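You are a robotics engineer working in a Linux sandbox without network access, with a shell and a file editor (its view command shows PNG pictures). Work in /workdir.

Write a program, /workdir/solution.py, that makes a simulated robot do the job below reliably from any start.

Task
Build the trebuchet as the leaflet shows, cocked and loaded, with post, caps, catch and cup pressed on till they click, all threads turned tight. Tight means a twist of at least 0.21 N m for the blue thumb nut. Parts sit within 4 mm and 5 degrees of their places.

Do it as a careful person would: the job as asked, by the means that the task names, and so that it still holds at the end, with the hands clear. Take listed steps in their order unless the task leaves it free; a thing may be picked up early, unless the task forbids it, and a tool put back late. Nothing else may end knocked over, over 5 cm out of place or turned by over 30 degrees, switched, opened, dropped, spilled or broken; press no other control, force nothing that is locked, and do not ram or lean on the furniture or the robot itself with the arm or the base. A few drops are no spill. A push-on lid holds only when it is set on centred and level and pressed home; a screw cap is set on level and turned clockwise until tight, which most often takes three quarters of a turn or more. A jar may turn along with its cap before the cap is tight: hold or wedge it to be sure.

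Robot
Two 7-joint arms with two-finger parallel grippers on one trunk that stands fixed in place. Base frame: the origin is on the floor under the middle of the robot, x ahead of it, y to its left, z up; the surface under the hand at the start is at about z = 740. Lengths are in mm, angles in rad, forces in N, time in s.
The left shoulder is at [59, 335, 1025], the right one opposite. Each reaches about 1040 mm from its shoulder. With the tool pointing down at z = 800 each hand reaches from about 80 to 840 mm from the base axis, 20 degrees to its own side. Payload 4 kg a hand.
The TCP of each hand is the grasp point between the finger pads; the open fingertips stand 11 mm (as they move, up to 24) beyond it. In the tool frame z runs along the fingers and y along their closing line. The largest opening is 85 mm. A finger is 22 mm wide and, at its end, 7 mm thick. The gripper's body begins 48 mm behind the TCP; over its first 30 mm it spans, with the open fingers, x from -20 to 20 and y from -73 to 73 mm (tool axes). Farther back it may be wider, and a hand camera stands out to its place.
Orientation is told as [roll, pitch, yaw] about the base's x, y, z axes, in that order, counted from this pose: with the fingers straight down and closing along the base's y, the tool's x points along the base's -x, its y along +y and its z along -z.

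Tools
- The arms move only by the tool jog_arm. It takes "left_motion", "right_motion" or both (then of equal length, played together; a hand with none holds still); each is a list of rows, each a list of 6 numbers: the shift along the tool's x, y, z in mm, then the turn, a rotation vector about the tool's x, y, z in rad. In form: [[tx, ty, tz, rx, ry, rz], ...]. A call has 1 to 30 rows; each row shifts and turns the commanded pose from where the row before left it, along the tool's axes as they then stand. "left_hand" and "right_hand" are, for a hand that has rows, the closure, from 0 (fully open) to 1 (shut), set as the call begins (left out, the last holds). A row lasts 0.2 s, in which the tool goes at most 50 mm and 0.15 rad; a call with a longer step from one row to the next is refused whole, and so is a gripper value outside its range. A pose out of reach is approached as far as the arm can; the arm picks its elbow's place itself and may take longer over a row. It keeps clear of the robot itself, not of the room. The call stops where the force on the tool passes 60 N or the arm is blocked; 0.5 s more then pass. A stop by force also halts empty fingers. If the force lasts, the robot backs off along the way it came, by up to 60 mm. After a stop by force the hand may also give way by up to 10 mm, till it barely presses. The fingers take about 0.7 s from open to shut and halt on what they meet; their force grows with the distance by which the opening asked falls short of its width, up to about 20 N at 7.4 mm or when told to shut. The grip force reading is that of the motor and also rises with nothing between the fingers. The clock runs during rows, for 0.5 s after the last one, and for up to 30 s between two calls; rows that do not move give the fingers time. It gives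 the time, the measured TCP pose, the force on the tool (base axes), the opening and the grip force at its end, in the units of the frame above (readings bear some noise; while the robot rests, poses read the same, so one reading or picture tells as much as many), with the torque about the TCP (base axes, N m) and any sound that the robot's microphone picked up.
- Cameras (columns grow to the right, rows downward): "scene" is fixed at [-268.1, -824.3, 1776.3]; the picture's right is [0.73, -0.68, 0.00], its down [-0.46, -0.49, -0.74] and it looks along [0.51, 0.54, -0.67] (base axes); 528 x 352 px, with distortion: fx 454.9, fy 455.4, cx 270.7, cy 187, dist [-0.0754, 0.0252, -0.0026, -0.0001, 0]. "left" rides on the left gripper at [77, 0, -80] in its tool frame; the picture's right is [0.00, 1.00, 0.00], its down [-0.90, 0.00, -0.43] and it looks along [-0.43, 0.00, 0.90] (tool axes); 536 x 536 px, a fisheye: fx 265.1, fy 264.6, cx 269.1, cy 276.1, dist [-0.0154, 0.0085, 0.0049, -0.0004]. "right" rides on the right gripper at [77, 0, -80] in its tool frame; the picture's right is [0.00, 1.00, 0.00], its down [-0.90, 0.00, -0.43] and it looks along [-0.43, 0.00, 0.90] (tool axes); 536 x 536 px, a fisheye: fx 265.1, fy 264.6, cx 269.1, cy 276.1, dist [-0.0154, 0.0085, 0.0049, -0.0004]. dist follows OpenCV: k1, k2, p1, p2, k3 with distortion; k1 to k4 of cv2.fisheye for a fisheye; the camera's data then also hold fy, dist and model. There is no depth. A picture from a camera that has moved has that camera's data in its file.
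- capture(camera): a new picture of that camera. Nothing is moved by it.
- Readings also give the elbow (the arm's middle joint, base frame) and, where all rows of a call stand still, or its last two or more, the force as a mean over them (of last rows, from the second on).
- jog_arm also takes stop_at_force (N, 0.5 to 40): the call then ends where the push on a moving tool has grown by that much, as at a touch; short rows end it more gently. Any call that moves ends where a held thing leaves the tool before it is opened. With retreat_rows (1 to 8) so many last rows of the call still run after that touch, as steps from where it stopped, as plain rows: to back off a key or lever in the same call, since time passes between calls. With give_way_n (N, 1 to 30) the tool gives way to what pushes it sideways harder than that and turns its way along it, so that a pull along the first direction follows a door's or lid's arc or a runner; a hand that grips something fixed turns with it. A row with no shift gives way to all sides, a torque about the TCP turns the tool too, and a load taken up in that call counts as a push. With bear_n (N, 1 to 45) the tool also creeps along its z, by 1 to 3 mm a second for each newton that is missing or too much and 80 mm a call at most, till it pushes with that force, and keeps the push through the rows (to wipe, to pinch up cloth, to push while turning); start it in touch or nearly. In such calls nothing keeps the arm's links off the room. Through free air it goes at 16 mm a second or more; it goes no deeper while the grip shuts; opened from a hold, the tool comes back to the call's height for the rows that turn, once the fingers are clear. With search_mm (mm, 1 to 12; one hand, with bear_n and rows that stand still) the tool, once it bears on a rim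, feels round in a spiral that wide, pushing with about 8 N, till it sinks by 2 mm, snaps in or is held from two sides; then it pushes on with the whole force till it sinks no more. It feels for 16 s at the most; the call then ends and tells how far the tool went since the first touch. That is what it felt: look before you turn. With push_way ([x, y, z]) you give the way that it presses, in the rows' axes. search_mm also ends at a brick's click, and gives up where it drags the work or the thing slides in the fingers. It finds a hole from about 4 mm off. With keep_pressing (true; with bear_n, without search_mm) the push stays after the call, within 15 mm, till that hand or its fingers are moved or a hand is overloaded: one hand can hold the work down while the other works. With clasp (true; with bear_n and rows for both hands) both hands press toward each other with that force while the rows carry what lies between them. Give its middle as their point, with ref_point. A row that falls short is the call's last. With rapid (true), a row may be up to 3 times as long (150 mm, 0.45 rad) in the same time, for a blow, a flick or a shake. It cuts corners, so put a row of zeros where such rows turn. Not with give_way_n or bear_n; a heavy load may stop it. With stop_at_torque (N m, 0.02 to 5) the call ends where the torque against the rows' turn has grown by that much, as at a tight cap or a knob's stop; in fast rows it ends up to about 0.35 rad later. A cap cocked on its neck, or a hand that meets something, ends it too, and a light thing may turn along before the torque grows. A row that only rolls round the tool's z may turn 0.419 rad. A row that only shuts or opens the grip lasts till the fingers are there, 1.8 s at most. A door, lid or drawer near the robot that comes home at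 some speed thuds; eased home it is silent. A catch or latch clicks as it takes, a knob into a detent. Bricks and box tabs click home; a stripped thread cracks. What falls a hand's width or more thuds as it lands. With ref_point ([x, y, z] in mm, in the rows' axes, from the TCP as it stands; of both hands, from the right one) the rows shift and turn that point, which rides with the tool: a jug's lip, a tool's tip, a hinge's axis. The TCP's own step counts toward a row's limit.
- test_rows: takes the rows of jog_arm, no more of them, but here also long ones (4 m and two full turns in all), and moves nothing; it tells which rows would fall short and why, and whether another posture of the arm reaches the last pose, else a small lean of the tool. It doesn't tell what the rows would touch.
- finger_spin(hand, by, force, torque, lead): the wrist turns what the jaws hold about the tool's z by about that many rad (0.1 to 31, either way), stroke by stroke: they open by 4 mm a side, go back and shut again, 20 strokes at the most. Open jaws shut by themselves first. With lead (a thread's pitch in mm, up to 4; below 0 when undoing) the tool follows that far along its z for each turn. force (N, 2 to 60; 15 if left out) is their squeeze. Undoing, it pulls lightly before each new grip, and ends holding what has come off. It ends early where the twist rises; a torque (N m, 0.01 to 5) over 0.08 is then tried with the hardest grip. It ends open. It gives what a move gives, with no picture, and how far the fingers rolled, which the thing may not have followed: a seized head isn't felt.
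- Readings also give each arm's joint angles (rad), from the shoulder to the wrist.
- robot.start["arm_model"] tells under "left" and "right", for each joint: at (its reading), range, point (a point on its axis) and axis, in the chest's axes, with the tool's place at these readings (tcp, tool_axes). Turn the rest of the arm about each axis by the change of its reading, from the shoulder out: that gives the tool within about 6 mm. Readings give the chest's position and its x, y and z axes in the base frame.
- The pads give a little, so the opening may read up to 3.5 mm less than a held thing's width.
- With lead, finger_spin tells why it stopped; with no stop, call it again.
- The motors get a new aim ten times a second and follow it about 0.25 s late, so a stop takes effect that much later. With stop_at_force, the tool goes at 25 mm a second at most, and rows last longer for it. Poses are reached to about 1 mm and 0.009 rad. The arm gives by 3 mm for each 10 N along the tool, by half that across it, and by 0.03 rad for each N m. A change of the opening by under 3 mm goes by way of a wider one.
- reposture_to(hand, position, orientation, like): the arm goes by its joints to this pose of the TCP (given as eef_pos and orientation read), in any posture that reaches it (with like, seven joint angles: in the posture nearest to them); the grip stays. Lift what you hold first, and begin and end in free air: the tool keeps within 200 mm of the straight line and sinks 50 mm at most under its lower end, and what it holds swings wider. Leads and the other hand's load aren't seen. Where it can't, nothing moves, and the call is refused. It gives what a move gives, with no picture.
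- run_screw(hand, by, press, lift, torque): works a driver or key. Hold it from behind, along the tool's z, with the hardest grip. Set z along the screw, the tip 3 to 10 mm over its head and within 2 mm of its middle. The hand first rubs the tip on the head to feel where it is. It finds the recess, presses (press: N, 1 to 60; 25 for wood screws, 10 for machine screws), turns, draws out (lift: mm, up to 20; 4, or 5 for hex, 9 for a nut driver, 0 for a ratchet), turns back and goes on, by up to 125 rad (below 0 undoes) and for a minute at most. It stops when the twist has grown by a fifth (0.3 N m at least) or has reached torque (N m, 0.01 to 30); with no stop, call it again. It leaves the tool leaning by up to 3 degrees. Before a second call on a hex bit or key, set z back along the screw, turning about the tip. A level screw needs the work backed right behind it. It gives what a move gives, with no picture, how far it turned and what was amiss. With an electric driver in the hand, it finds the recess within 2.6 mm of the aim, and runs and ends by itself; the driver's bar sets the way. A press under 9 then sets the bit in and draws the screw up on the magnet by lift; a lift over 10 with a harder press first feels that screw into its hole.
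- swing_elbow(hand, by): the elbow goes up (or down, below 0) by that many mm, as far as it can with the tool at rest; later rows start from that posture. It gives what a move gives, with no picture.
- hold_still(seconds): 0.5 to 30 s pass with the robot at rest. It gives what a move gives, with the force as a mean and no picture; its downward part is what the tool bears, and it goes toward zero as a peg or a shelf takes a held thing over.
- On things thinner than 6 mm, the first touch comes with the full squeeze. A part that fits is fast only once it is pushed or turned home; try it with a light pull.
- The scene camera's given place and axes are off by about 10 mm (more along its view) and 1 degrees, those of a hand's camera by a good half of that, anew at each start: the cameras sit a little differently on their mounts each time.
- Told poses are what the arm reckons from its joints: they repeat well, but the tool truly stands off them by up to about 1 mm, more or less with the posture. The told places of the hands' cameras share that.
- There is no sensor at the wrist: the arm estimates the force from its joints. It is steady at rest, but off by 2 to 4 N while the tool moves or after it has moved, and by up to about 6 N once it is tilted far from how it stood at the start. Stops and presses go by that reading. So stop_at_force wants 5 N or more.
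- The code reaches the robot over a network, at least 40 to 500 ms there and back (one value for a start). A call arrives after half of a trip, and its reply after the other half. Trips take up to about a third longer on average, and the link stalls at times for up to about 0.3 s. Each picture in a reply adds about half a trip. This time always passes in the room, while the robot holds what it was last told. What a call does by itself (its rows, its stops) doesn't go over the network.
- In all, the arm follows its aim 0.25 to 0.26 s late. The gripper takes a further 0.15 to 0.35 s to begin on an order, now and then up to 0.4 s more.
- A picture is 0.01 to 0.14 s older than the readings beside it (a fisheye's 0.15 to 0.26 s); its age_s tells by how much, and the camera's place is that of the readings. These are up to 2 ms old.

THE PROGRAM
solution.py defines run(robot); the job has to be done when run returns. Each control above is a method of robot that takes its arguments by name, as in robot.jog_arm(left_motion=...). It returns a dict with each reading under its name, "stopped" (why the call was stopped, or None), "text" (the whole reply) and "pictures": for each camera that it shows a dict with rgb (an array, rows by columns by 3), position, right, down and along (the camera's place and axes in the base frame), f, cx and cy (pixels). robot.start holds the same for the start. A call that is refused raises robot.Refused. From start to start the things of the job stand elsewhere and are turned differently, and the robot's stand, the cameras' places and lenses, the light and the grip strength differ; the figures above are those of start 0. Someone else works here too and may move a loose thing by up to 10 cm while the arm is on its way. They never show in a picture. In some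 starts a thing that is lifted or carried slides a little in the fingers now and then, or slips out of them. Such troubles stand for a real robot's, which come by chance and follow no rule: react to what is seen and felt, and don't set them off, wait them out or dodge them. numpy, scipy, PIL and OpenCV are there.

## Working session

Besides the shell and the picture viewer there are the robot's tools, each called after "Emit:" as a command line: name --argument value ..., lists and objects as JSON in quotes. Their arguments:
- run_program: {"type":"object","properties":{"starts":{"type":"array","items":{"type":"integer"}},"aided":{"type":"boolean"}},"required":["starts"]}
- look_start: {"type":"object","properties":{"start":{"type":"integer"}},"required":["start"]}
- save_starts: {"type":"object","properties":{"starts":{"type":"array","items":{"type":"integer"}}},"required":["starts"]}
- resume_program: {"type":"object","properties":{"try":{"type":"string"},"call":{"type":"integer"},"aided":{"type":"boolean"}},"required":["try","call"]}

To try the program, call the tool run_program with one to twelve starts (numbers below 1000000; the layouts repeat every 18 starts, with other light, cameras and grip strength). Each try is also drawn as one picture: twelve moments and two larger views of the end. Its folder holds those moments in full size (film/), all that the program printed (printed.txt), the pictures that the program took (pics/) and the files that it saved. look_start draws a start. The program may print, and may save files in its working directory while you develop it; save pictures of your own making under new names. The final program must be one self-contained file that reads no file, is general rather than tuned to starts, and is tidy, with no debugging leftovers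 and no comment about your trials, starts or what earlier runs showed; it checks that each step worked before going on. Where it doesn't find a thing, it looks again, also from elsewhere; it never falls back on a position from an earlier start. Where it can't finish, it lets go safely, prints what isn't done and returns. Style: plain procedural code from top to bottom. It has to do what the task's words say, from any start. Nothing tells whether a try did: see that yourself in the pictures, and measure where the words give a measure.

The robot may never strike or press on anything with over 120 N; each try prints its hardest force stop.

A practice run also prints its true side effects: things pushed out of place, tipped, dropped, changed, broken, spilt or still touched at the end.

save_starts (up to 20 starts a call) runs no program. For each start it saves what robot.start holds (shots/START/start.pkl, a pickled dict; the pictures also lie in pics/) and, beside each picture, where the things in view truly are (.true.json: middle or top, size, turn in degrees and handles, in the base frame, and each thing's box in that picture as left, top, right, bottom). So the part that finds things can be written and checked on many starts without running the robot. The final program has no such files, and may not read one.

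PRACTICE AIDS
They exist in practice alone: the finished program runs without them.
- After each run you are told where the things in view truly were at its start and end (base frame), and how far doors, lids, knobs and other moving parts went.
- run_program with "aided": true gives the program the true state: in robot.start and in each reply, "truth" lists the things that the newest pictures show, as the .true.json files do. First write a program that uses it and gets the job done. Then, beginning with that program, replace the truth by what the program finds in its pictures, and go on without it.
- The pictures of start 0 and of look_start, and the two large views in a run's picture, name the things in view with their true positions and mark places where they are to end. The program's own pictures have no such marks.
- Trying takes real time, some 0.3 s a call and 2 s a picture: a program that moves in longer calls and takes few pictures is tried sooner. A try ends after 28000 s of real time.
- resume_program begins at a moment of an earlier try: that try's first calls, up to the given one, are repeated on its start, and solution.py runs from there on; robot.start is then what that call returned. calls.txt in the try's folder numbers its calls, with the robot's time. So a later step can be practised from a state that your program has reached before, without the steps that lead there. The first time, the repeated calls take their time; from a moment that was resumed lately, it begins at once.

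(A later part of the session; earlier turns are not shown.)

```bash
cd /workdir; cat dev/p5_move.py dev/p6_plan.py
```

```text
# ---------------------------------------------------------------- reach and room
SIDE = dict(left=1, right=-1)
UP = np.array([0, 0, 1.0])
MARGINS = (0, 2, 4, 8, 12, 18)
CORNER = np.array([100.0, -900.0])


def posture(hand, T):
    """For tool poses: the wrist's distance from the shoulder, its bearing, how far it bends and how far it is wound."""
    z, s = T[..., :3, 2], SIDE[hand]
    arm = T[..., :3, 3] - 309.5 * z - (59, 335 * s, 1025)
    far, way = length(arm), unit(arm)
    along = ((421 ** 2 - 314 ** 2 + far ** 2) / (2 * far))[..., None]
    forearm = unit(arm - way * along - unit(UP - way * way[..., 2:]) * np.sqrt(np.maximum(421 ** 2 - along ** 2, 0)))
    hinge = np.cross(forearm, z) + 0.5 * unit(np.cross(UP, way))
    winding = s * np.arctan2(-(hinge * T[..., :3, 0]).sum(-1), (hinge * T[..., :3, 1]).sum(-1))
    bend = np.arccos(np.clip((forearm * z).sum(-1), -1, 1))
    return far, np.arctan2(arm[..., 1], arm[..., 0]), bend, (winding + 0.4) % (2 * np.pi) - 0.4


def strain(hand, T):
    """A cost for tool poses near the arm's limits; infinite beyond them."""
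    far, _, bend, winding = posture(hand, T)
    able = (far < 718) & (far > 243) & (bend < 1.92) & (winding > 0.05) & (winding < 5.4)
    return np.where(able, np.maximum(far - 690, 0) / 40 + np.maximum(np.abs(winding - 2.7) - 2.2, 0), np.inf)


def upright(p, yaw, lean=(0, 0, 0)):
    return frame(turn(lean) @ rz(yaw) @ DOWN, p)


def lean_and_yaw(hand, T):
    """A tool pose's lean as a rotation vector, and its yaw, counted on as the wrist winds."""
    lean = unit(np.cross(-UP, T[:3, 2])) * np.arccos(np.clip(-T[2, 2], -1, 1))
    level = turn(-lean) @ T[:3, :3] @ DOWN
    _, bearing, _, winding = posture(hand, T)
    near = bearing + SIDE[hand] * winding
    return lean, near + wrap(np.arctan2(level[1, 0], level[0, 0]) - near)


def in_reach(hand, p, yaw):
    """A tool pose at p that leans outward just enough to be reached."""
    axis = unit(np.cross(np.array(p) - (59, 335 * SIDE[hand], 0), UP))
    for lean in np.arange(0, 0.8, 0.05):
        T = upright(p, yaw, lean * axis)
        if posture(hand, T)[0] < 700:
            break
    return T


def hand_solids(opening):
    return finger_solids(opening) + [slab(12, 20, -121, -85, -44), slab(18, 14, -116, -85, 80),
                                     slab(23, 48, -172, -140, 57), drum(39, -180, -104), drum(50, -350, -180)]


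@cache
def hand_cloud(closed, opened):
    """Points on the hand with its fingers between two openings. The last column tells the sparse ones."""
    pads = [s for w in (closed + 3, opened) for i, s in enumerate(finger_solids(w)[:10]) if i % 5 < 2]
    pads += [box((-11, s * (closed / 2 + 1.5), tip_reach(closed) - 1), (11, s * (opened / 2 + 7.5), tip_reach(closed)))
             for s in (-1, 1)]
    rest = [s for i, s in enumerate(hand_solids(opened)) if i >= 10 or i % 5 >= 2]
    fine, sparse = solid_points(pads, 5.0), solid_points(rest[:-1], 9.0)
    sparse = np.vstack([sparse[depth_in(sparse + (0, 0, 3), rest) < 0], solid_points(rest[-1:], 25.0)])
    return np.vstack([np.c_[fine, np.zeros(len(fine))], np.c_[sparse, np.ones(len(sparse))]])


def terrain(job, without=None):
    """Maps of the height of all known things, in cells of 2 mm, widened by each of the margins in turn.

    What stands to the left and right of the work area is not known, so it counts as tall."""
    heights, sides = np.zeros((550, 900), np.float32), []
    for t in others_than(job, None):
        pts = apply(t['T'], SHAPES[t['kind']]['skin'])
        sides += [pts[:, 1].min(), pts[:, 1].max()]
        if t is not without:
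            np.maximum.at(heights, cells_at(pts), (pts[:, 2] - TABLE).astype(np.float32))
    if len(sides) > 20:
        y = CORNER[1] + 2 * np.arange(900)
        heights[175:, (y < min(sides) - 125) | (y > max(sides) + 125)] = 200
    maps = [cv2.dilate(heights, cv2.getStructuringElement(cv2.MORPH_ELLIPSE, (r + 1, r + 1))) for r in MARGINS]
    return np.array([TABLE + 0.9 + m + 0.2 * r * (m > 0) for m, r in zip(maps, MARGINS)])


def cells_at(pts):
    i, j = ((pts[:, :2] - CORNER) / 2 + 0.5).astype(int).T
    return np.clip(i, 0, 549), np.clip(j, 0, 899)


def headroom(land, cloud, T):
    """For each margin, how far the cloud could sink from the tool pose T; below 0 it would collide."""
    pts = apply(T, cloud[:, :3])
    level = np.minimum(np.arange(len(MARGINS))[:, None] + cloud[:, 3].astype(int), len(MARGINS) - 1)
    return (pts[:, 2] - 3 * cloud[:, 3] - land[(level,) + cells_at(pts)]).min(1)


# ---------------------------------------------------------------- moving
def command(job, name, **args):
    job['reply'] = getattr(job['robot'], name)(**args)
    job['heard'] += str(job['reply'].get('heard') or '')
    return job['reply']


def tool(job, hand):
    reply = job['reply']
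    return frame(Rotation.from_euler('xyz', reply[hand + '_orientation']).as_matrix() @ DOWN, reply[hand + '_eef_pos'])


def opening(job, hand):
    return job['reply'][hand + '_opening']


def play(job, hand, poses, **options):
    """Sends the tool through these poses, one to a row. False if it was stopped."""
    for first in range(0, len(poses), 30):
        chunk = [job['aim'][hand]] + list(poses[first:first + 30])
        steps = [inv(A) @ B for A, B in zip(chunk[:-1], chunk[1:])]
        rows = [np.r_[S[:3, 3], rotvec(S[:3, :3])].tolist() for S in steps]
        stopped = command(job, 'jog_arm', **{hand + '_motion': rows}, **options)['stopped']
        job['aim'][hand] = tool(job, hand) if stopped or 'bear_n' in options else chunk[-1]
        if stopped:
            return False
    return True


def between(hand, A, B):
    """The straight way from A to B as a function of the share gone, and its length and turn."""
    (lean0, yaw0), (lean1, yaw1) = lean_and_yaw(hand, A), lean_and_yaw(hand, B)

    def way(t):
        return upright(A[:3, 3] + t * (B[:3, 3] - A[:3, 3]), yaw0 + t * (yaw1 - yaw0), lean0 + t * (lean1 - lean0))

    return way, length(B[:3, 3] - A[:3, 3]), abs(yaw1 - yaw0) + length(lean1 - lean0)


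def straight(hand, A, B, step):
    way, far, turned = between(hand, A, B)
    count = int(max(far / step, turned / 0.12)) + 1
    return [way((i + 1) / count) for i in range(count)]


def move(job, hand, T, step, **options):
    return play(job, hand, straight(hand, job['aim'][hand], T, step), **options)


def rise(job, hand, by, step=25.0):
    return move(job, hand, shift(z=by) @ job['aim'][hand], step)


def set_opening(job, hand, width):
    return play(job, hand, [job['aim'][hand]], **{hand + '_hand': float(np.clip(1 - width / 85.2, 0, 1))})


def travel(job, hand, T, above=0.0, part=None, width=None):
    """Takes the tool over all known things to T, or as near above T as it stays that far clear of them.

    A held part is carried low, so that it does not fall far. Empty fingers go to the width on the way."""
    slack = inv(job['aim'][hand]) @ tool(job, hand)
    if length(slack[:3, 3]) > 2 or length(rotvec(slack[:3, :3])) > 0.015:
        job['aim'][hand] = tool(job, hand)
    A, now, land = job['aim'][hand], opening(job, hand), terrain(job, part)
    cloud = hand_cloud(*sorted([round(now), round(width or now)]))
    if part:
        skin = SHAPES[part['kind']]['skin']
        skin = apply(inv(part['grip']), skin[::len(skin) // 700 + 1])
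        cloud = np.vstack([cloud, np.c_[skin, np.zeros(len(skin))]])
    T = shift(z=max(0, above - headroom(land, cloud, T)[2])) @ T
    way, far, turned = between(hand, A, T)
    t = np.linspace(0, 1, int(max(far / 6, turned / 0.05)) + 2)
    z = np.array([P[2, 3] - headroom(land, cloud, P)[-1] for P in map(way, t)]) + (26 if part else 35)
    z = np.maximum(z, np.interp(t, (0, 1), (A[2, 3], T[2, 3])) if not part else min(A[2, 3], T[2, 3]))
    z[0], z[-1] = max(z[0], A[2, 3]), max(z[-1], T[2, 3])
    z = np.minimum(np.maximum.accumulate(z), np.maximum.accumulate(z[::-1])[::-1])
    apart = np.abs(t[:, None] - t) * (length((T - A)[:2, 3]) + 100 * turned)
    z = (z - 1.5 * np.maximum(apart - 10, 0)).max(1)
    step = 24.0 if part else 42.0
    rows = np.r_[0, np.cumsum(np.maximum(np.hypot(length((T - A)[:2, 3]) * t[1], np.diff(z)) / step, turned * t[1] / 0.12))]
    poses = [way(s) for s in np.interp(np.linspace(0, rows[-1], int(rows[-1]) + 2), rows, t)]
    for P, height in zip(poses, np.interp(np.linspace(0, rows[-1], len(poses)), rows, z)):
        P[2, 3] = height
    if poses[0][2, 3] > A[2, 3] + 1:
        poses = straight(hand, A, poses[0], step / 2) + poses
    if poses[-1][2, 3] > T[2, 3] + 1:
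        poses += poses[-1:] + straight(hand, poses[-1], T, step / 2)
    if width is not None and abs(width - now) > 3:
        clear = next(i for i, P in enumerate(poses) if P[2, 3] >= z[0] - 1.01) + 1
        return (play(job, hand, poses[:clear] if clear > 1 else [])
                and play(job, hand, poses[clear - 1:], **{hand + '_hand': float(np.clip(1 - width / 85.2, 0, 1))}))
    return play(job, hand, poses)


def park(job, hand):
    T = upright((330, 450 * SIDE[hand], 1060), 0.7 * SIDE[hand])
    if length((tool(job, hand) - T)[:3, 3]) > 20:
        travel(job, hand, T, width=85)


def take_turn(job, hand):
    park(job, 'left' if hand == 'right' else 'right')


def look(job, hand):
    """A picture from the hand's camera, once the arm is at rest."""
    command(job, 'hold_still', seconds=0.5)
    view = make_view(job['robot'].capture(camera=hand)['pictures'][hand], hand, opening(job, hand), job['mount'][hand])
    view['table'] = job['table'][hand]
    return view


# ---------------------------------------------------------------- choosing a grip
# For each kind, where the pads may take it: the closing direction, a point between the pads, and the width there.
X, Y, Z = np.eye(3)
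PINCHES = dict(
    block=[(X, (0, 0, 15), 30), (Y, (0, 0, 15), 50)],
    tower=[(Y, (0, 0, 135), 8.2), (X, (0, 0, 146), 27.8)],
    tie=[(Y, (x, 0, 4.6), 14) for x in (0, -24, 24)] + [(Z, (0, 0, 4.6), 9.2)],
    post=[(X, (0, 0, 127), 16), (Y, (0, 0, 143), 31), (Y, (0, 0, 100), 16)],
    arm=[(Y, (-20, 0, 4.6), 16.2), (-Y, (-20, 0, 4.6), 16.2)],
    catch=[(X, (0, 0, 22), 5.6), (X, (0, 0, 7.4), 22.6), (Y, (0, 0, 7.4), 37.5)],
    cap=[(Y, (0, 0, 7.4), 14.5), (X, (0, 0, 7.4), 34.5), (Z, (0, 0, 7.4), 14.8)],
    disc=[(Y, (0, 0, 4.5), 39.5)],
    nut=[(Y, (0, 0, 7), 29.5)],
    cup=[(Y, (0, 0, 20), 48.6)],
    ball=[(Y, (0, 0, 26), 51.5)])
CROWDING = (np.inf, 15, 1.6, 0.6, 0.2, 0.05, 0)
TO_TAKE, TO_LEAVE = 12, 8
# Far from the shoulder the fingers may come in a little askew; the part then rolls into line as they shut.
ASKEW = np.array([0, -0.09, 0.09, -0.18, 0.18])
ROLLS = np.array([shift(z=15) @ frame(rx(a)) @ shift(z=-15) for a in ASKEW])


@cache
def grips(kind):
    """Tool poses in a thing's axes that hold it, their widths, and a cost that grows as the pads touch less of it."""
    found, seen = [], []
    for y, point, width in PINCHES[kind]:
        for angle in np.arange(24) * np.pi / 12:
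            z = turn(y * angle) @ (X if y[2] else -Z)
            axes = frame(np.c_[np.cross(y, z), y, z], point)
            if any(np.abs(ALIKE[kind] @ axes - other).max((1, 2)).min() < 0.2 for other in seen):
                continue
            seen.append(axes)
            skin = apply(inv(axes), SHAPES[kind]['skin'])
            face = skin[np.abs(skin[:, 1] - width / 2) < 1.2]
            for across in (0, -6, 6):
                for past in (14, 11, 8, 5.5, 4, 2.7, 1.3, 0, -1.5):
                    touch = np.sum((np.abs(face[:, 0] - across) < 11) & (np.abs(face[:, 2] - past + 19) < 18.5))
                    if touch > 12 and (past > 5 or kind != 'ball'):
                        cost = 0.03 * (abs(across) + abs(point[0])) - 1.5 * np.log(touch) - 0.05 * past
                        T = axes @ shift(across, 0, past - tip_reach(width))
                        end_on = kind == 'post' and length((T @ MOUNT)[:2, 3]) < 40
                        found.append((T, width, cost + 1.5 * end_on))
    poses, widths, costs = map(np.array, zip(*found))
    return poses, widths, costs - costs.min()


@cache
def hand_fits(kind, number):
    poses, widths, _ = grips(kind)
    skin = apply(inv(poses[number]), SHAPES[kind]['skin'][::3])
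    return depth_in(skin[skin[:, 2] < 30], hand_solids(widths[number] + 1)).max(initial=-1) < 0


def awkwardness(job, hand, poses):
    """A cost for tool poses that lean, strain the arm, or are like one that went wrong before."""
    lean, higher = np.arccos(np.clip(-poses[..., 2, 2], -1, 1)), shift(z=70) @ poses
    cost = np.maximum(strain(hand, poses), strain(hand, higher)) + 2 * lean ** 2
    for T in job['failed'][hand]:
        cost += 1.5 * (np.abs((poses - T)[..., :3, :] * (80, 80, 80, 1)).max((-1, -2)) < 30)
    tips = poses[..., 2, 3] - 11 * np.abs(poses[..., 2, 0]) + 11 * poses[..., 2, 2]
    return np.where((lean < 0.87) & (tips > TABLE) & (poses[..., 1, 3] * SIDE[hand] > -260), cost, np.inf)


def roomiest(land, cloud, poses, costs, limit):
    """The cost and number of the cheapest tool pose, counting how near the hand comes to other things."""
    best = (limit, None)
    for i in np.argsort(costs):
        if costs[i] >= best[0]:
            break
        clear = np.sum(headroom(land, cloud, poses[i]) >= 0)
        if poses[i][2, 2] > -0.99 and clear > 1:
            clear = min(clear, np.sum(headroom(land, cloud, poses[i] @ shift(z=-30)) >= 0))
        if costs[i] + CROWDING[clear] < best[0]:
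            best = (costs[i] + CROWDING[clear], i)
    return best


def transfer(job, land, kind, start, goal, limit=12.0):
    """The cheapest way, under the limit, for one hand to take a thing at the start and leave it at the goal."""
    poses, widths, costs = grips(kind)
    starts, goals, best = start @ ALIKE[kind], goal @ ALIKE[kind], dict(cost=limit, hand=None)
    rolls = ROLLS[:1] if len(starts) > 20 else ROLLS
    for hand in SIDE:
        leaves = goals @ poses[:, None]
        leave_costs = awkwardness(job, hand, leaves)
        takes = starts @ poses[:, None]
        able = np.isfinite(leave_costs).any(1) & (takes[..., 2, 2] < -0.5).any(1)
        takes = (takes[:, :, None] @ rolls).reshape(len(poses), -1, 4, 4)
        take_costs = np.full(takes.shape[:2], np.inf)
        take_costs[able] = awkwardness(job, hand, takes[able]) + np.tile(14 * np.abs(ASKEW[:len(rolls)]), len(starts))
        least = costs + take_costs.min(1) + leave_costs.min(1)
        for k in np.argsort(least):
            if least[k] >= best['cost']:
                break
            w, spare = widths[k], best['cost'] - costs[k]
            leave, j = roomiest(land, hand_cloud(w, w + TO_LEAVE), leaves[k], leave_costs[k], spare - take_costs[k].min())
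            if j is None or not hand_fits(kind, k):
                continue
            take, i = roomiest(land, hand_cloud(w, w + TO_TAKE), takes[k], take_costs[k], spare - leave)
            if i is not None:
                best = dict(cost=costs[k] + take + leave, hand=hand, width=w, grip=poses[k], goal=goals[j],
                            start=starts[i // len(rolls)], reach=poses[k] @ rolls[i % len(rolls)])
    return best


def free_spots(job, land, part, goal):
    """A few clear places on the table among the parts, handy for both hands."""
    spots = grid(np.arange(300, 700, 12.0), np.arange(-400, 400, 12.0), [TABLE]).reshape(-1, 3)
    spots = spots[[cv2.pointPolygonTest(job['hull'], (x, y), False) > 0 for x, y, _ in spots]]
    room = 2 * cv2.distanceTransform((land[0] < TABLE + 2).astype(np.uint8), cv2.DIST_L2, 3)[cells_at(spots)]
    tall = 2 * cv2.distanceTransform((land[0] < TABLE + 70).astype(np.uint8), cv2.DIST_L2, 3)[cells_at(spots)]
    far = np.max([length(spots + 340 * UP - (59, 335 * s, 1025)) for s in SIDE.values()], 0)
    cost = (np.maximum(far - 660, 0) + 4 * np.maximum(SHAPES[part['kind']]['radius'] + 35 - room, 0)
            + np.maximum(110 - tall, 0) + 0.1 * length(spots - (part['T'] + goal)[:3, 3] / 2))
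    chosen = []
    for _ in range(3):
        chosen.append(spots[cost.argmin()])
        cost[length(spots - chosen[-1]) < 70] = np.inf
    return chosen


def tilt(kind, T):
    return np.arccos(np.clip((T @ ALIKE[kind])[:, 2, 2].max(), -1, 1))


def plan_for(job, part, goal):
    """The next move for a part: straight to its goal, or first to a free spot where it can be taken better."""
    kind, land = part['kind'], terrain(job, part)
    best = dict(transfer(job, land, kind, part['T'], goal), final=True)
    if best['cost'] < 3:
        return best
    if best['hand'] is None:
        best['cost'] = 30.0
    skin, tried = SHAPES[kind]['skin'][::7], []
    for spot in free_spots(job, land, part, goal):
        for R in [np.eye(3)] + LOOKS[kind][1]:
            for yaw in np.arange(8) * np.pi / 4:
                T = frame(rz(yaw), spot) @ lying(kind, R)
                if (tilt(kind, T) > tilt(kind, part['T']) + 0.3 or land[(3,) + cells_at(apply(T, skin))].max() > TABLE + 2
                        or any(length(apply(U, SHAPES[kind]['middle']) - apply(T, SHAPES[kind]['middle'])) < 1
                               and turn_between(kind, T, U) < 0.1 for U in tried)):
                    continue
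                tried.append(T)
                extra = 2.5 + 0.5 * part['detours'] + tilt(kind, T)
                onward = transfer(job, land, kind, T, goal, min(12.0, best['cost'] - extra))
                if onward['hand'] is None and tilt(kind, T) > tilt(kind, part['T']) - 0.5:
                    continue
                extra += onward['cost']
                first = transfer(job, land, kind, part['T'], T, min(12.0, best['cost'] - extra))
                if first['hand']:
                    best = dict(first, cost=first['cost'] + extra, final=False)
    return best if best['hand'] else dict(transfer(job, land, kind, part['T'], goal, 45.0), final=True)
```

```bash
cd /workdir; cat dev/p2_shapes.py; cat dev/hooks.py; cat tools/odd.sh tools/pr.sh tools/mk.sh
```

```text
# ---------------------------------------------------------------- shapes
# A shape has points along its edges, rods and balls whose outline depends on the view, and solids (boxes or upright
# cylinders) that hide and collide. Its core points lie inside the solids and its skin points on them. It is sought
# by its colour up to the height top.
XZ = frame(rx(np.pi / 2))
YZ = frame(np.array([[0, 0, 1.0], [1, 0, 0], [0, 1, 0]]))
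SLOPE = frame(ry(-1.055), (0, 0, 4))


def box(lo, hi, T=np.eye(4)):
    lo, hi = np.array(lo, float), np.array(hi, float)
    return T @ shift(*(lo + hi) / 2), np.abs(hi - lo) / 2, False


def slab(hx, hy, z0, z1, x=0.0, y=0.0):
    return box((x - hx, y - hy, z0), (x + hx, y + hy, z1))


def drum(r, z0, z1, x=0.0, T=np.eye(4)):
    return box((x - r, -r, z0), (x + r, r, z1), T)[:2] + (True,)


def placed(solids, T):
    return [(T @ S, half, is_round) for S, half, is_round in solids]


def solid_points(solids, gap, inset=None):
    """Points on the solids, or with an inset, in them."""
    out = []
    for S, half, is_round in solids:
        half = half if inset is None else np.maximum(half - inset, 1e-3)
        counts = np.ceil(2 * half / gap - 0.01).astype(int) + 1
        p = grid(*[np.linspace(-1, 1, n) if n > 1 else [0.0] for n in counts]).reshape(-1, 3)
        if inset is None:
            p = p[np.abs(p).max(1) == 1]
        if is_round:
            p[:, :2] *= (np.abs(p[:, :2]).max(1) / (length(p[:, :2]) + 1e-9))[:, None]
        out.append(apply(S, p * half))
    return np.vstack(out)


def depth_in(pts, solids):
    """How deep each point lies in the solids (below 0: how far outside)."""
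    best = np.full(len(pts), -np.inf)
    for S, half, is_round in solids:
        p = np.abs((pts - S[:3, 3]) @ S[:3, :3])
        if is_round:
            p[:, :2] = length(p[:, :2])[:, None]
        best = np.maximum(best, (half - p).min(1))
    return best


def shape(lines, solids, rods=(), gap=1.5, top=np.inf):
    pts, tan = [np.zeros((0, 3))], [np.zeros((0, 3))]
    for line in lines:
        for a, b in zip(line[:-1], line[1:]):
            n = max(1, int(length(b - a) / gap + 0.13))
            pts.append(a + np.outer((np.arange(n) + 0.5) / n, b - a))
            tan.append(np.tile(unit(b - a), (n, 1)))
    skin = solid_points(solids, 1.4)
    core = solid_points(solids, 2.5 * gap, 2.5)
    core = np.random.default_rng(0).permutation(core[core[:, 2] < top])[:120]
    return dict(pts=np.vstack(pts), tan=np.vstack(tan), rods=list(rods), solids=solids, skin=skin, core=core, top=top,
                middle=(skin.min(0) + skin.max(0)) / 2, radius=length(np.ptp(skin, axis=0)) / 2)


def loop(poly, z, T=np.eye(4)):
    return apply(T, [(x, y, z) for x, y in list(poly) + [poly[0]]])


def oblong(hx, hy, x=0.0, y=0.0):
    return [(x - hx, y - hy), (x + hx, y - hy), (x + hx, y + hy), (x - hx, y + hy)]


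def circle(r, x=0.0):
    n = max(12, int(r * 4))
    r = r / np.cos(np.pi / n)
    return [(x + r * np.cos(a), r * np.sin(a)) for a in np.arange(n) * 2 * np.pi / n]


def mirrored(half):
    return half + [(-x, z) for x, z in half[::-1]]


def prism(poly, z0, z1, T=np.eye(4)):
    return [loop(poly, z0, T), loop(poly, z1, T)] + [apply(T, [(x, y, z0), (x, y, z1)]) for x, y in poly]


def slabs_shape(slabs, gap, top=np.inf):
    lines = [line for hx, hy, z0, z1, x, y in slabs for line in prism(oblong(hx, hy, x, y), z0, z1)]
    return shape(lines, [slab(*s) for s in slabs], gap=gap, top=top)


def tower_shape():
    def leg(z):
        return 33.9 - 27.1 * (z - 30) / 101

    lines = prism(mirrored([(59.5, 0), (59.5, 26), (56.5, 29), (leg(29) + 5, 29), (leg(131.4) + 5, 131.4), (13.9, 131.4),
                            (13.9, 160), (5.4, 160), (4.4, 158), (4.4, 146)]), -4.1, 4.1, XZ)
    for z0, z1 in ((29, 75), (84, 131.4)):
        lines += [loop(mirrored([(leg(z0) - 5, z0), (leg(z1) - 5, z1)]), y, XZ) for y in (-4.1, 4.1)]
    solids = [slab(59.5, 4.1, 0, 29), slab(13.9, 4.1, 131.4, 146), slab(18, 4.1, 75, 84)]
    for s in (-1, 1):
        solids += [slab(4.6, 4.1, 146, 160, s * 9.3), drum(2.6, 29, 48, s * 51.2),
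                   box((-4.8, -4.1, 0), (4.8, 4.1, 106), frame(ry(-s * 0.262), (s * 33.9, 0, 30)))]
        lines.append(loop(circle(1.8, s * 51.2), 48))
    return shape(lines, solids, [((s * 51.2, 0, 29), (s * 51.2, 0, 46), 2.55) for s in (-1, 1)], gap=2.0)


def post_shape():
    lines = prism(mirrored([(8, 0), (8, 131.4), (15.5, 131.4), (15.5, 154.5), (10.2, 154.5), (9.2, 152.5), (9.2, 145)]),
                  -8, 8, YZ)
    return shape(lines, [slab(8, 8, 0, 131.4), slab(8, 15.5, 131.4, 145)]
                 + [slab(8, 2.9, 145, 154.5, 0, y) for y in (-12.6, 12.6)])


def arm_shape():
    axle = shift(-65, 0, 4.6) @ XZ
    lines = [np.array([(-140.3, y, z), (140.3, y, z)]) for y in (-8.1, 8.1) for z in (0, 9.2)]
    lines += [np.array([(x, -8.1, 4.6), (x, 8.1, 4.6)]) for x in (-144.3, 144.3)]
    lines += [loop(circle(r, x), z) for r, x, z in
              ((13.65, -130, 12.3), (3.5, -130, 55), (4, -130, 12.3), (3, 135.3, 18.4), (3.7, 135.3, 9.2))]
    lines += [loop(circle(r), s * y, axle) for r, y in ((3.7, 46.8), (4.8, 28.7)) for s in (-1, 1)]
    solids = [slab(143.3, 8.1, 0, 9.2), drum(3.7, -46.8, 46.8, 0, axle), drum(4.8, -28.7, 28.7, 0, axle),
              drum(13.65, 9.2, 12.3, -130), drum(4, 9.2, 54.5, -130), drum(3.7, 9.2, 17.4, 135.3)]
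    rods = [((-130, 0, 12.3), (-130, 0, 54), 4), ((135.3, 0, 9.2), (135.3, 0, 17.4), 3.7)]
    rods += [((-65, s * y0, 4.6), (-65, s * y1, 4.6), r) for s in (-1, 1)
             for y0, y1, r in ((8.1, 28.7, 4.8), (28.7, 46.8, 3.7))]
    return shape(lines, solids, rods, gap=2.0)


def saddle_lines(hx, hy, notch, notch_top, top, T):
    """Edges of a hollow cover with a notch in its two broad sides."""
    poly = mirrored([(notch, notch_top), (notch, 0), (hx, 0), (hx, top)])
    return [loop(poly, y, T) for y in (-hy, hy)] + [apply(T, [(x, z, -hy), (x, z, hy)]) for x in (-hx, hx) for z in (0, top)]


def round_shape(r, h, hole):
    return shape([loop(circle(q), z) for q in (r, hole) for z in (0, h)], [drum(r, 0, h)], [((0, 0, 0), (0, 0, h), r)])


SHAPES = dict(
    base=slabs_shape([(169.7, 64.7, 3, 15.3, 0, 0), (12.3, 12.3, 15.3, 37, 95, 0)]
                     + [(64.3, 8.2, 15.3, 39.2, -50, y) for y in (-35, 35)]
                     + [(18.7, 29.5, 15.3, 24.3, x, 0) for x in (-146.3, 146.3)], 4.0, 15),
    rack=slabs_shape([(89.7, 70, 0, 10, 15, 0), (15, 15, 10, 30, 88, 0)]
                     + [(63.5, 11, 10, 26, 0, y) for y in (-35, 35)], 4.0, 10),
    rest=slabs_shape([(6, 25, 0, 12, x, 0) for x in (-100, 100)] + [(94, 6, 0, 3, 0, 0)], 2.0),
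    block=slabs_shape([(14.7, 24.7, 0, 29.7, 0, 0)], 1.5),
    tower=tower_shape(),
    tie=shape(prism(oblong(43.8, 6.85), 0, 9.2) + [loop(circle(3.6, x), z) for x in (-35, 35) for z in (0, 9.2)],
              [slab(43.8, 6.85, 0, 9.2)]),
    post=post_shape(),
    arm=arm_shape(),
    catch=shape(saddle_lines(18.7, 11.25, 10.2, 11, 14.7, YZ) + prism(oblong(2.6, 11.6), 14.7, 28.6),
                [slab(11.25, 18.7, 0, 14.7), slab(2.6, 11.6, 14.7, 28.6)]),
    cap=shape(saddle_lines(17.2, 7.1, 6, 10.9, 14.8, XZ), [slab(17.2, 7.1, 0, 14.8)]),
    disc=round_shape(19.5, 9, 5.1),
    nut=round_shape(14.55, 14.3, 4.2),
    cup=shape([loop(circle(r), z) for r, z in ((24.3, 28.5), (20.8, 28.5), (24.3, 11))],
              [drum(24.3, 11, 28.5), drum(15, 0, 11)], [((0, 0, 11), (0, 0, 28.5), 24.3)]),
    ball=shape([], [drum(r, 26 - z, 26 + z) for r, z in ((25.2, 5), (23, 11), (19, 17), (13, 22), (3, 25.8))],
               [((0, 0, 26), (0, 0, 26), 25.8)]),
    ring=shape([loop(circle(r), 4) for r in (20, 12)], [drum(20, 0, 8)]),
    leaflet=shape([apply(SLOPE, [(150, -210, 0), (0, -210, 0), (0, 210, 0), (150, 210, 0)])],
                  [box((0, -210, -8), (330, 210, 0), SLOPE)], gap=6.0, top=62),
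)


def symmetries(kind, *turns):
    """All the ways of turning a thing about its middle that these turns give, each leaving it as it was."""
    group = [np.eye(3)]
    for R in group:
        group += [R @ S for S in turns if all(np.abs(R @ S - Q).max() > 0.01 for Q in group)]
    middle = np.array([0, 0, SHAPES[kind]['middle'][2]])
    return np.array([frame(R, middle - R @ middle) for R in group])


HALF, ROUND, FLIP = rz(np.pi), rz(np.pi / 12), rx(np.pi)
ALIKE = {kind: symmetries(kind, *turns) for kind, turns in dict(
    base=[], rack=[], rest=[HALF], leaflet=[], arm=[], tower=[HALF], post=[HALF], catch=[HALF], cap=[HALF], tie=[HALF, FLIP],
    block=[HALF, ry(np.pi / 2)], disc=[ROUND, FLIP], nut=[ROUND, FLIP], ring=[ROUND], cup=[ROUND], ball=[ROUND]).items()}





# ---- development hooks
import pickle, time, traceback, sys, copy
np.set_printoptions(precision=1, suppress=True, linewidth=200)
_N = dict(look=0, call=0, truth=[], job=None, t0=time.time())
_KIND = {'ballast block': ('block', 15), 'tower frame': ('tower', 80), 'cross tie': ('tie', 4.5), 'throwing arm': ('arm', 27), 'counterweight disc': ('disc', 4.5), 'contest ball': ('ball', 26), 'bearing cap': ('cap', 7.4), 'catch post': ('post', 77.3), 'arm catch': ('catch', 14.3), 'blue thumb nut': ('nut', 7), 'throwing cup': ('cup', 14), 'trebuchet base': ('base', 19.4)}
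def _p(T): return 'None' if T is None else f"{T[:3, 3]} y{np.degrees(np.arctan2(T[1, 0], T[0, 0])):.0f} t{np.degrees(np.arccos(np.clip(abs(T[2, 2]), -1, 1))):.1f}"
def _log(*a):
    j = _N['job']; print(f"[{j['reply']['clock']:.0f}s c{_N['call']} v{_N['look']}]", *a); sys.stdout.flush()
def _err(kind, T):
    if T is None: return ''
    c = apply(T, SHAPES[kind]['middle']); tr = [t for t in _N['truth'] if _KIND.get(t['name'], ('',))[0] == kind]
    if not tr: return ''
    t = min(tr, key=lambda t: length(t['centre'] - c)); return f"err{c - t['centre']}" + (f" tilt{t['tilt']}" if t['tilt'] else '')
def _state(job):
    return dict(things=[{k: v for k, v in t.items()} for t in job['things']], built=[next(i for i, t in enumerate(job['things']) if t is b) for b in job['built']],
                **{k: job.get(k) for k in ('mount', 'table', 'hull', 'failed', 'aim')})
def _wrap(name):
    def deco(f):
        g = globals()[name]; globals()[name] = lambda *a, **k: f(g, *a, **k)
    return deco
@_wrap('command')
def _(g, job, name, **args):
    _N['job'] = job; r = g(job, name, **args); _N['call'] += 1
    s = r['stopped'] or ''
    if r.get('heard') or s and 'changed by as much' not in s or name == 'finger_spin' or 'fell short' in r['text'] or 'search_mm' in args:
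        x = [l for l in r['text'].split('\n') if l and not l.startswith(('left_', 'right_', 'chest', 'clock', 'left joints', 'right joints'))]
        _log('   >', name, {k: v for k, v in args.items() if 'motion' not in k and k != 'push_way'}, ' | '.join(x)[:260])
    return r
def look(job, hand):
    command(job, 'hold_still', seconds=0.5); r = job['robot'].capture(camera=hand); _N['call'] += 1; _N['look'] += 1; _N['truth'] = r.get('truth', [])
    pickle.dump(dict(pic=r['pictures'][hand], hand=hand, truth=_N['truth'], state=_state(job), call=_N['call'], r={k: v for k, v in job['reply'].items() if k not in ('pictures', 'truth', 'text')}), open(f"v{_N['look']:03d}.pkl", 'wb'))
    for t in _N['truth']:
        seen = _N.setdefault('seen', {}).setdefault(t['name'], []); c = np.array(t['centre'])
        if not any(length(c - s) < 4 for s in seen):
            if seen and not job.get('busy') == t['name'] and c[2] < 900 and length(c - tool(job, hand)[:3, 3]) > 110 and not any(length(c - middle(b)) < 20 for b in job['built']): _log('TRUTH', t['name'], c, t['yaw'], t['tilt'])
            seen.append(c)
    view = make_view(r['pictures'][hand], hand, opening(job, hand), job['mount'][hand]); view['table'] = job['table'][hand]
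    return view
@_wrap('calibrate')
def _(g, views, base):
    m, T, q = g(views, base)
    if q > 0.5 or len(views) > 5: _log('cal', views[0]['hand'], len(views), round(q, 2), m[:3, 3] - MOUNT[:3, 3], np.degrees(rotvec(m[:3, :3] @ MOUNT[:3, :3].T)), _p(T))
    return m, T, q
@_wrap('judge')
def _(g, job, thing, views, seeds, sigma):
    _N['job'] = job; T, q = g(job, thing, views, seeds, sigma); _log('  judge', thing['kind'], len(views), len(seeds), f'q{q:.2f}', _p(T), _err(thing['kind'], T) if len(views) < 4 else ''); return T, q
@_wrap('take')
def _(g, job, part, plan):
    P = plan['start'] @ plan['reach']; job['busy'] = {v[0]: k for k, v in _KIND.items()}[part['kind']]
    _log('TAKE', part['kind'], plan['hand'], f"cost{plan['cost']:.1f} w{plan['width']} tips{apply(plan['grip'], (0, 0, tip_reach(plan['width'])))}", _p(P), '' if plan['final'] else 'RELAY ' + _p(plan['goal']))
    ok = g(job, part, plan); _log('  taken' if ok else '  NOT TAKEN', opening(job, plan['hand']), (inv(plan['grip']) @ part['grip'])[:3, 3] if ok else ''); return ok
@_wrap('see_in_hand')
def _(g, job, part, view):
    was = part['grip']; n = g(job, part, view); s = fit([view], SHAPES[part['kind']], part['T'], (.01, .01, .01, 1e-4, 1e-4, 1e-4), solids_of(others_than(job, part)), (1.5,))[1]
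    _log('  inhand', f's{s:.2f}', apply(inv(n), was[:3, 3]), np.degrees(rotvec(inv(n)[:3, :3] @ was[:3, :3])), _err(part['kind'], part['T'])); return n
@_wrap('seat_in_view')
def _(g, job, view, step):
    B = first(job, 'base')['T']; T = g(job, view, step)
    d = (inv(B @ step[1]) @ T)[:3, 3]
    if length(d) > 1.5 or first(job, 'base')['T'] is B: _log('  seat', d, 'base moved', (first(job, 'base')['T'] - B)[:2, 3], 'NOFIT' * (first(job, 'base')['T'] is B))
    return T
@_wrap('aimed')
def _(g, job, hand, T):
    _N['want'] = T; return g(job, hand, T)
@_wrap('move')
def _(g, job, hand, T, step, **o):
    ok = g(job, hand, T, step, **o); W = _N.get('want', T)
    if 'stop_at_force' in o: _log('  down', 'free' if ok else 'TOUCH', (tool(job, hand) - W)[:3, 3], f'r{np.degrees(length(rotvec(tool(job, hand)[:3, :3] @ W[:3, :3].T))):.1f} F', np.array(job['reply'][hand + '_force']))
    return ok
@_wrap('press')
def _(g, job, hand, force, **o):
    A = tool(job, hand); g(job, hand, force, **o); _log('  press', force, o, (tool(job, hand) - A)[:3, 3], 'F', np.array(job['reply'][hand + '_force']))
for _name in ('put', 'is_seated', 'tighten', 'seek', 'back_off', 'search_table', 'push_home', 'set_down'):
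    @_wrap(_name)
    def _(g, *a, _name=_name):
        r = g(*a)
        if _name != 'search_table' and (r is not True and r is not np.True_ or _name != 'put'): _log(_name.upper(), r)
        return r
@_wrap('run')
def _(g, robot):
    for h in robot.start.get('pictures', {}).keys() & SIDE.keys(): pickle.dump(dict(pic=robot.start['pictures'][h], hand=h, truth=robot.start.get('truth'), r={k: v for k, v in robot.start.items() if k not in ('pictures', 'truth', 'text')}), open(h[0] + 's.pkl', 'wb'))
    for t in robot.start.get('truth') or []: _N.setdefault('seen', {}).setdefault(t['name'], []).append(np.array(t['centre']))
    try: g(robot)
    except Exception: print(traceback.format_exc())
    print('real', round(time.time() - _N['t0']), 'cpu', round(time.process_time()), 'sim', _N['job']['reply']['clock'], 'looks', _N['look'])
#!/bin/bash
# odd.sh pattern : only the unusual lines of runs
for d in /workdir/runs/*${1}*; do echo "== $(basename $d)"; sed 's/  */ /g; s/\[ /[/g; s/ \]/]/g; s/-0\. /0 /g; s/\. / /g; s/\.\]/]/g' $d/printed.txt | python3 -c "
import sys, re
L = sys.stdin.read().split('\n'); kind = ''
for l in L:
    m = re.search(r'TAKE (\w+)', l)
    if m: kind = m.group(1)
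    odd = re.search(r'TRUTH|RELAY|NOT TAKEN|PUT|SEEK|BACK_OFF|PUSH_HOME|SET_DOWN|False|NOFIT|Trace|Error|File|search_mm|pop|thud|left the|short|block(ed)\b|Not done|real |crack|Warn|REVIEW|DROP', l)
    m = re.search(r'judge \w+ (\d+) \d+ q([\d.]+)', l)
    if m and (float(m.group(2)) < 0.45 and not re.search('rest|ring|leaflet|base|arm 10|rack', l) or m.group(1) == '2' and 'base' not in l): odd = True
    m = re.search(r'inhand s([\d.]+) \[(.*?)\] \[(.*?)\]', l)
    if m and (float(m.group(1)) < 0.5 or max(abs(float(x)) for x in (m.group(2) + ' ' + m.group(3)).split()) > 2.4): odd = True
    m = re.search(r'down \w+ \[(.*?)\]', l)
    if m and max(abs(float(x)) for x in m.group(1).split()) > 3: odd = True
    m = re.search(r'cost([\d.]+)', l)
    if m and float(m.group(1)) > 6: odd = True
    if odd: print((l if kind in l else l + ' <' + kind)[:${2:-150}])
"; done
#!/bin/bash
# pr.sh [run dir pattern] : compact print
d=$(ls -d /workdir/runs/*${1}* | tail -1); sed 's/  */ /g; s/\[ /[/g; s/ \]/]/g; s/-0\. /0 /g; s/\. / /g; s/\.\]/]/g' $d/printed.txt | cut -c1-${2:-170}
#!/bin/bash
cd /workdir; cat dev/p[1-9]_*.py > solution.py
for f in "$@"; do cat dev/$f.py >> solution.py; done
python3 -m pyflakes solution.py 2>/dev/null; python3 -c "import ast;ast.parse(open('/workdir/solution.py').read())"; wc -l solution.py
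```

```bash
cd /workdir; ls runs | tail -14; tools/pr.sh 029_start47 140 | head -70
```

```text
028_start24
028_start33
029_start37
029_start38
029_start39
029_start40
029_start43
029_start44
029_start45
029_start46
029_start47
029_start48
029_start49
029_start50
[0s c0 v0] judge base 2 10 q0.32 [506.1 8.2 740] y-89 t0.0 
[52s c32 v10] judge base 10 10 q0.24 [508.5 6.8 740] y-90 t0.0 
[52s c32 v10] cal left 5 0.73 [-3.1 -8.3 -8.5] [-0.1 0.5 0.4] [507 -0.8 740] y-90 t0.0
[52s c32 v10] cal left 5 0.57 [-1.9 -8.4 -7.9] [-0.1 0.3 0.4] [507.1 -0.6 740] y90 t0.0
[52s c32 v10] cal right 5 0.81 [-8.2 2 -0.5] [0.8 0.4 -0.1] [506.3 1.5 740] y-90 t0.0
[52s c32 v10] cal right 5 0.58 [-8.1 1.8 -0.4] [0.7 0.4 -0.1] [506.2 1.5 740] y90 t0.0
[52s c32 v10] judge leaflet 10 3 q0.98 [734.6 14.3 739.9] y1 t0.0 
[52s c32 v10] judge rack 10 10 q0.63 [587.9 343 740] y-89 t0.0 
[52s c32 v10] judge tower 10 14 q0.62 [553.8 342.4 750.2] y-90 t0.8 
[52s c32 v10] judge tower 10 14 q0.58 [623.2 342.7 750] y-90 t0.8 
[52s c32 v10] judge post 10 4 q0.56 [361.8 122.8 740] y175 t0.0 
[52s c32 v10] judge arm 10 6 q0.48 [636.2 78.6 752.8] y90 t2.5 
[52s c32 v10] judge rest 10 10 q0.47 [633 20 740] y92 t0.0 
[52s c32 v10] judge ball 10 3 q0.79 [699.7 -263.7 739.8] y0 t0.0 
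[52s c32 v10] judge cup 10 3 q0.77 [375.7 -170.4 740] y0 t0.0 
[52s c32 v10] judge catch 10 10 q0.75 [366.6 344.8 740] y28 t0.0 
[52s c32 v10] judge cap 10 10 q0.77 [731.2 298.3 740] y3 t0.0 
[52s c32 v10] judge cap 10 7 q0.55 [391 76.5 740] y162 t0.0 
[52s c32 v10] judge tie 10 7 q0.73 [440.2 350.2 740] y87 t0.0 
[52s c32 v10] judge tie 10 6 q0.97 [640.2 60 740] y90 t0.0 
[52s c32 v10] judge nut 10 1 q0.81 [422.5 -237.9 740] y0 t0.0 
[52s c32 v10] judge block 10 10 q0.86 [438.1 -357.4 740] y119 t0.0 
[52s c32 v10] judge block 10 10 q0.65 [345.9 -17.6 740] y180 t0.0 
[52s c32 v10] judge disc 10 4 q0.86 [540.4 -411.5 740] y-0 t0.0 
[52s c32 v10] judge disc 10 4 q0.85 [542.4 -230.2 740] y0 t0.0 
[52s c32 v10] judge disc 10 4 q0.73 [625.8 -156.7 740] y0 t0.0 
[52s c32 v10] judge ring 10 4 q0.46 [596.2 -321.4 740] y-0 t0.0 
[86s c35 v11] TRUTH trebuchet base [494 57 759] -90.0 0
[94s c38 v12] cal right 7 0.37 [10.8 -3.6 1.6] [0.1 -2.6 -0.5] [503.8 1 740] y-89 t0.0
[114s c45 v14] cal left 7 0.33 [2.5 6.5 -2.2] [1 -0.9 2.1] [495.8 3.1 740] y-91 t0.0
[114s c45 v14] TAKE block left cost1.9 w50 tips[0 0 13.7] [345.9 -17.6 774.9] y-0 t0.0 
[123s c48 v15] judge block 1 1 q0.90 [344.1 -19.6 740] y-179 t0.0 err[-1.9 -1.6 -0.1]
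[127s c50 v15] down free [-0.6 -0.5 -0.3] r0.3 F [0.1 0.4 0]
[134s c55 v16] taken 50.2 [-0.4 0 -0.3]
[140s c58 v17] inhand s0.87 [0 0.6 0.3] [-0.4 -1 -0.1] err[-0.6 2.6 -1.2]
[140s c58 v17] seat [0 0 0] base moved [0 0] NOFIT
[144s c60 v17] down free [-0.9 0.3 -2.3] r0.3 F [2.6 1.3 -2.9]
[150s c65 v18] seat [0 0 0] base moved [0 0] NOFIT
[150s c65 v18] judge block 1 1 q0.53 [508 -151.2 755.2] y87 t0.5 err[3 -4.4 15]
[157s c68 v19] judge block 2 1 q0.31 [508.2 -146.1 755.2] y86 t0.1 err[3.3 0.9 15]
[157s c68 v19] judge block 2 5 q0.47 [509.5 -151.4 748.9] y88 t5.5 err[3.3 -3.7 8.7]
[157s c68 v19] IS_SEATED False
[157s c68 v19] TAKE block right cost16.9 w50 tips[0 0 13.7] [438.1 -357.4 774.9] y-61 t0.0 
[201s c73 v20] judge block 1 1 q0.66 [436.9 -357 740] y120 t0.0 err[-0.1 1 -0.1]
[206s c75 v20] down free [0.7 0.2 0.6] r0.4 F [-0.4 -0.9 0.6]
[213s c80 v21] taken 50.2 [0.2 0 -0.8]
[220s c83 v22] inhand s0.83 [-0.5 1.1 0.4] [0.7 0.4 0.1] err[0.4 0.1 -0]
[220s c83 v22] seat [0 0 0] base moved [0 0] NOFIT
[225s c85 v22] down TOUCH [-0.2 0.1 14.9] r0.3 F [-0.2 -0.8 -1.6]
[227s c86 v22] press 8 {} [0.2 0 -0.2] F [-1 -1.2 4.6]
[230s c89 v23] inhand s0.87 [-0.6 1.1 0.5] [0.6 0.5 -0] err[-0.1 -0.6 0.1] tilt1
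[230s c89 v23] seat [0 0 0] base moved [0 0] NOFIT
[235s c91 v23] down TOUCH [-0.1 -0.1 15.1] r0.1 F [0.1 -1.1 -3]
[236s c92 v23] press 8 {} [0.5 0 -0.4] F [-0.9 -1.2 5.7]
[242s c97 v24] seat [0 0 0] base moved [0 0] NOFIT
[242s c97 v24] judge block 1 1 q0.36 [504.7 -150.3 755.2] y-90 t0.0 err[-0.3 -3.3 15]
[248s c100 v25] judge block 2 1 q0.24 [505.5 -143.7 755.2] y-92 t0.0 err[-0.5 1.3 -14.9]
[248s c100 v25] judge block 2 5 q0.78 [506.1 -144.4 768.6] y-90 t1.3 err[0 0.3 -1.6]
[248s c100 v25] IS_SEATED False
[248s c100 v25] TAKE block left cost17.4 w50 tips[0 0 16.5] [505.7 -145.2 806.2] y-90 t1.3 
[271s c104 v26] judge block 1 1 q0.77 [506.1 -143.1 768.6] y90 t1.3 err[-0.1 1.6 -1.6]
[276s c106 v26] down free [-0.2 0.1 -0.7] r0.2 F [1.7 1.8 -0.5]
[282s c111 v27] taken 50.2 [1.2 0 0]
[286s c114 v28] inhand s0.89 [-0.2 0.3 -1.2] [-1.1 -0.1 -0.1] err[-0.9 2.2 -0.6] tilt1
[286s c114 v28] seat [0 0 0] base moved [0 0] NOFIT
[291s c116 v28] down TOUCH [0.4 0 15.1] r0.3 F [2.1 0.7 -2.9]
[292s c117 v28] press 8 {} [0.1 -0.2 -0.2] F [0.5 2.6 5.3]
[296s c120 v29] inhand s0.82 [-0.3 0.5 -1.2] [-0.8 0.2 0] err[-0.8 1.8 -0.8] tilt1
[296s c120 v29] seat [0 0 0] base moved [0 0] NOFIT
[300s c122 v29] down TOUCH [0 -0.1 14.6] r0.1 F [1.5 0.6 -2.5]
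```

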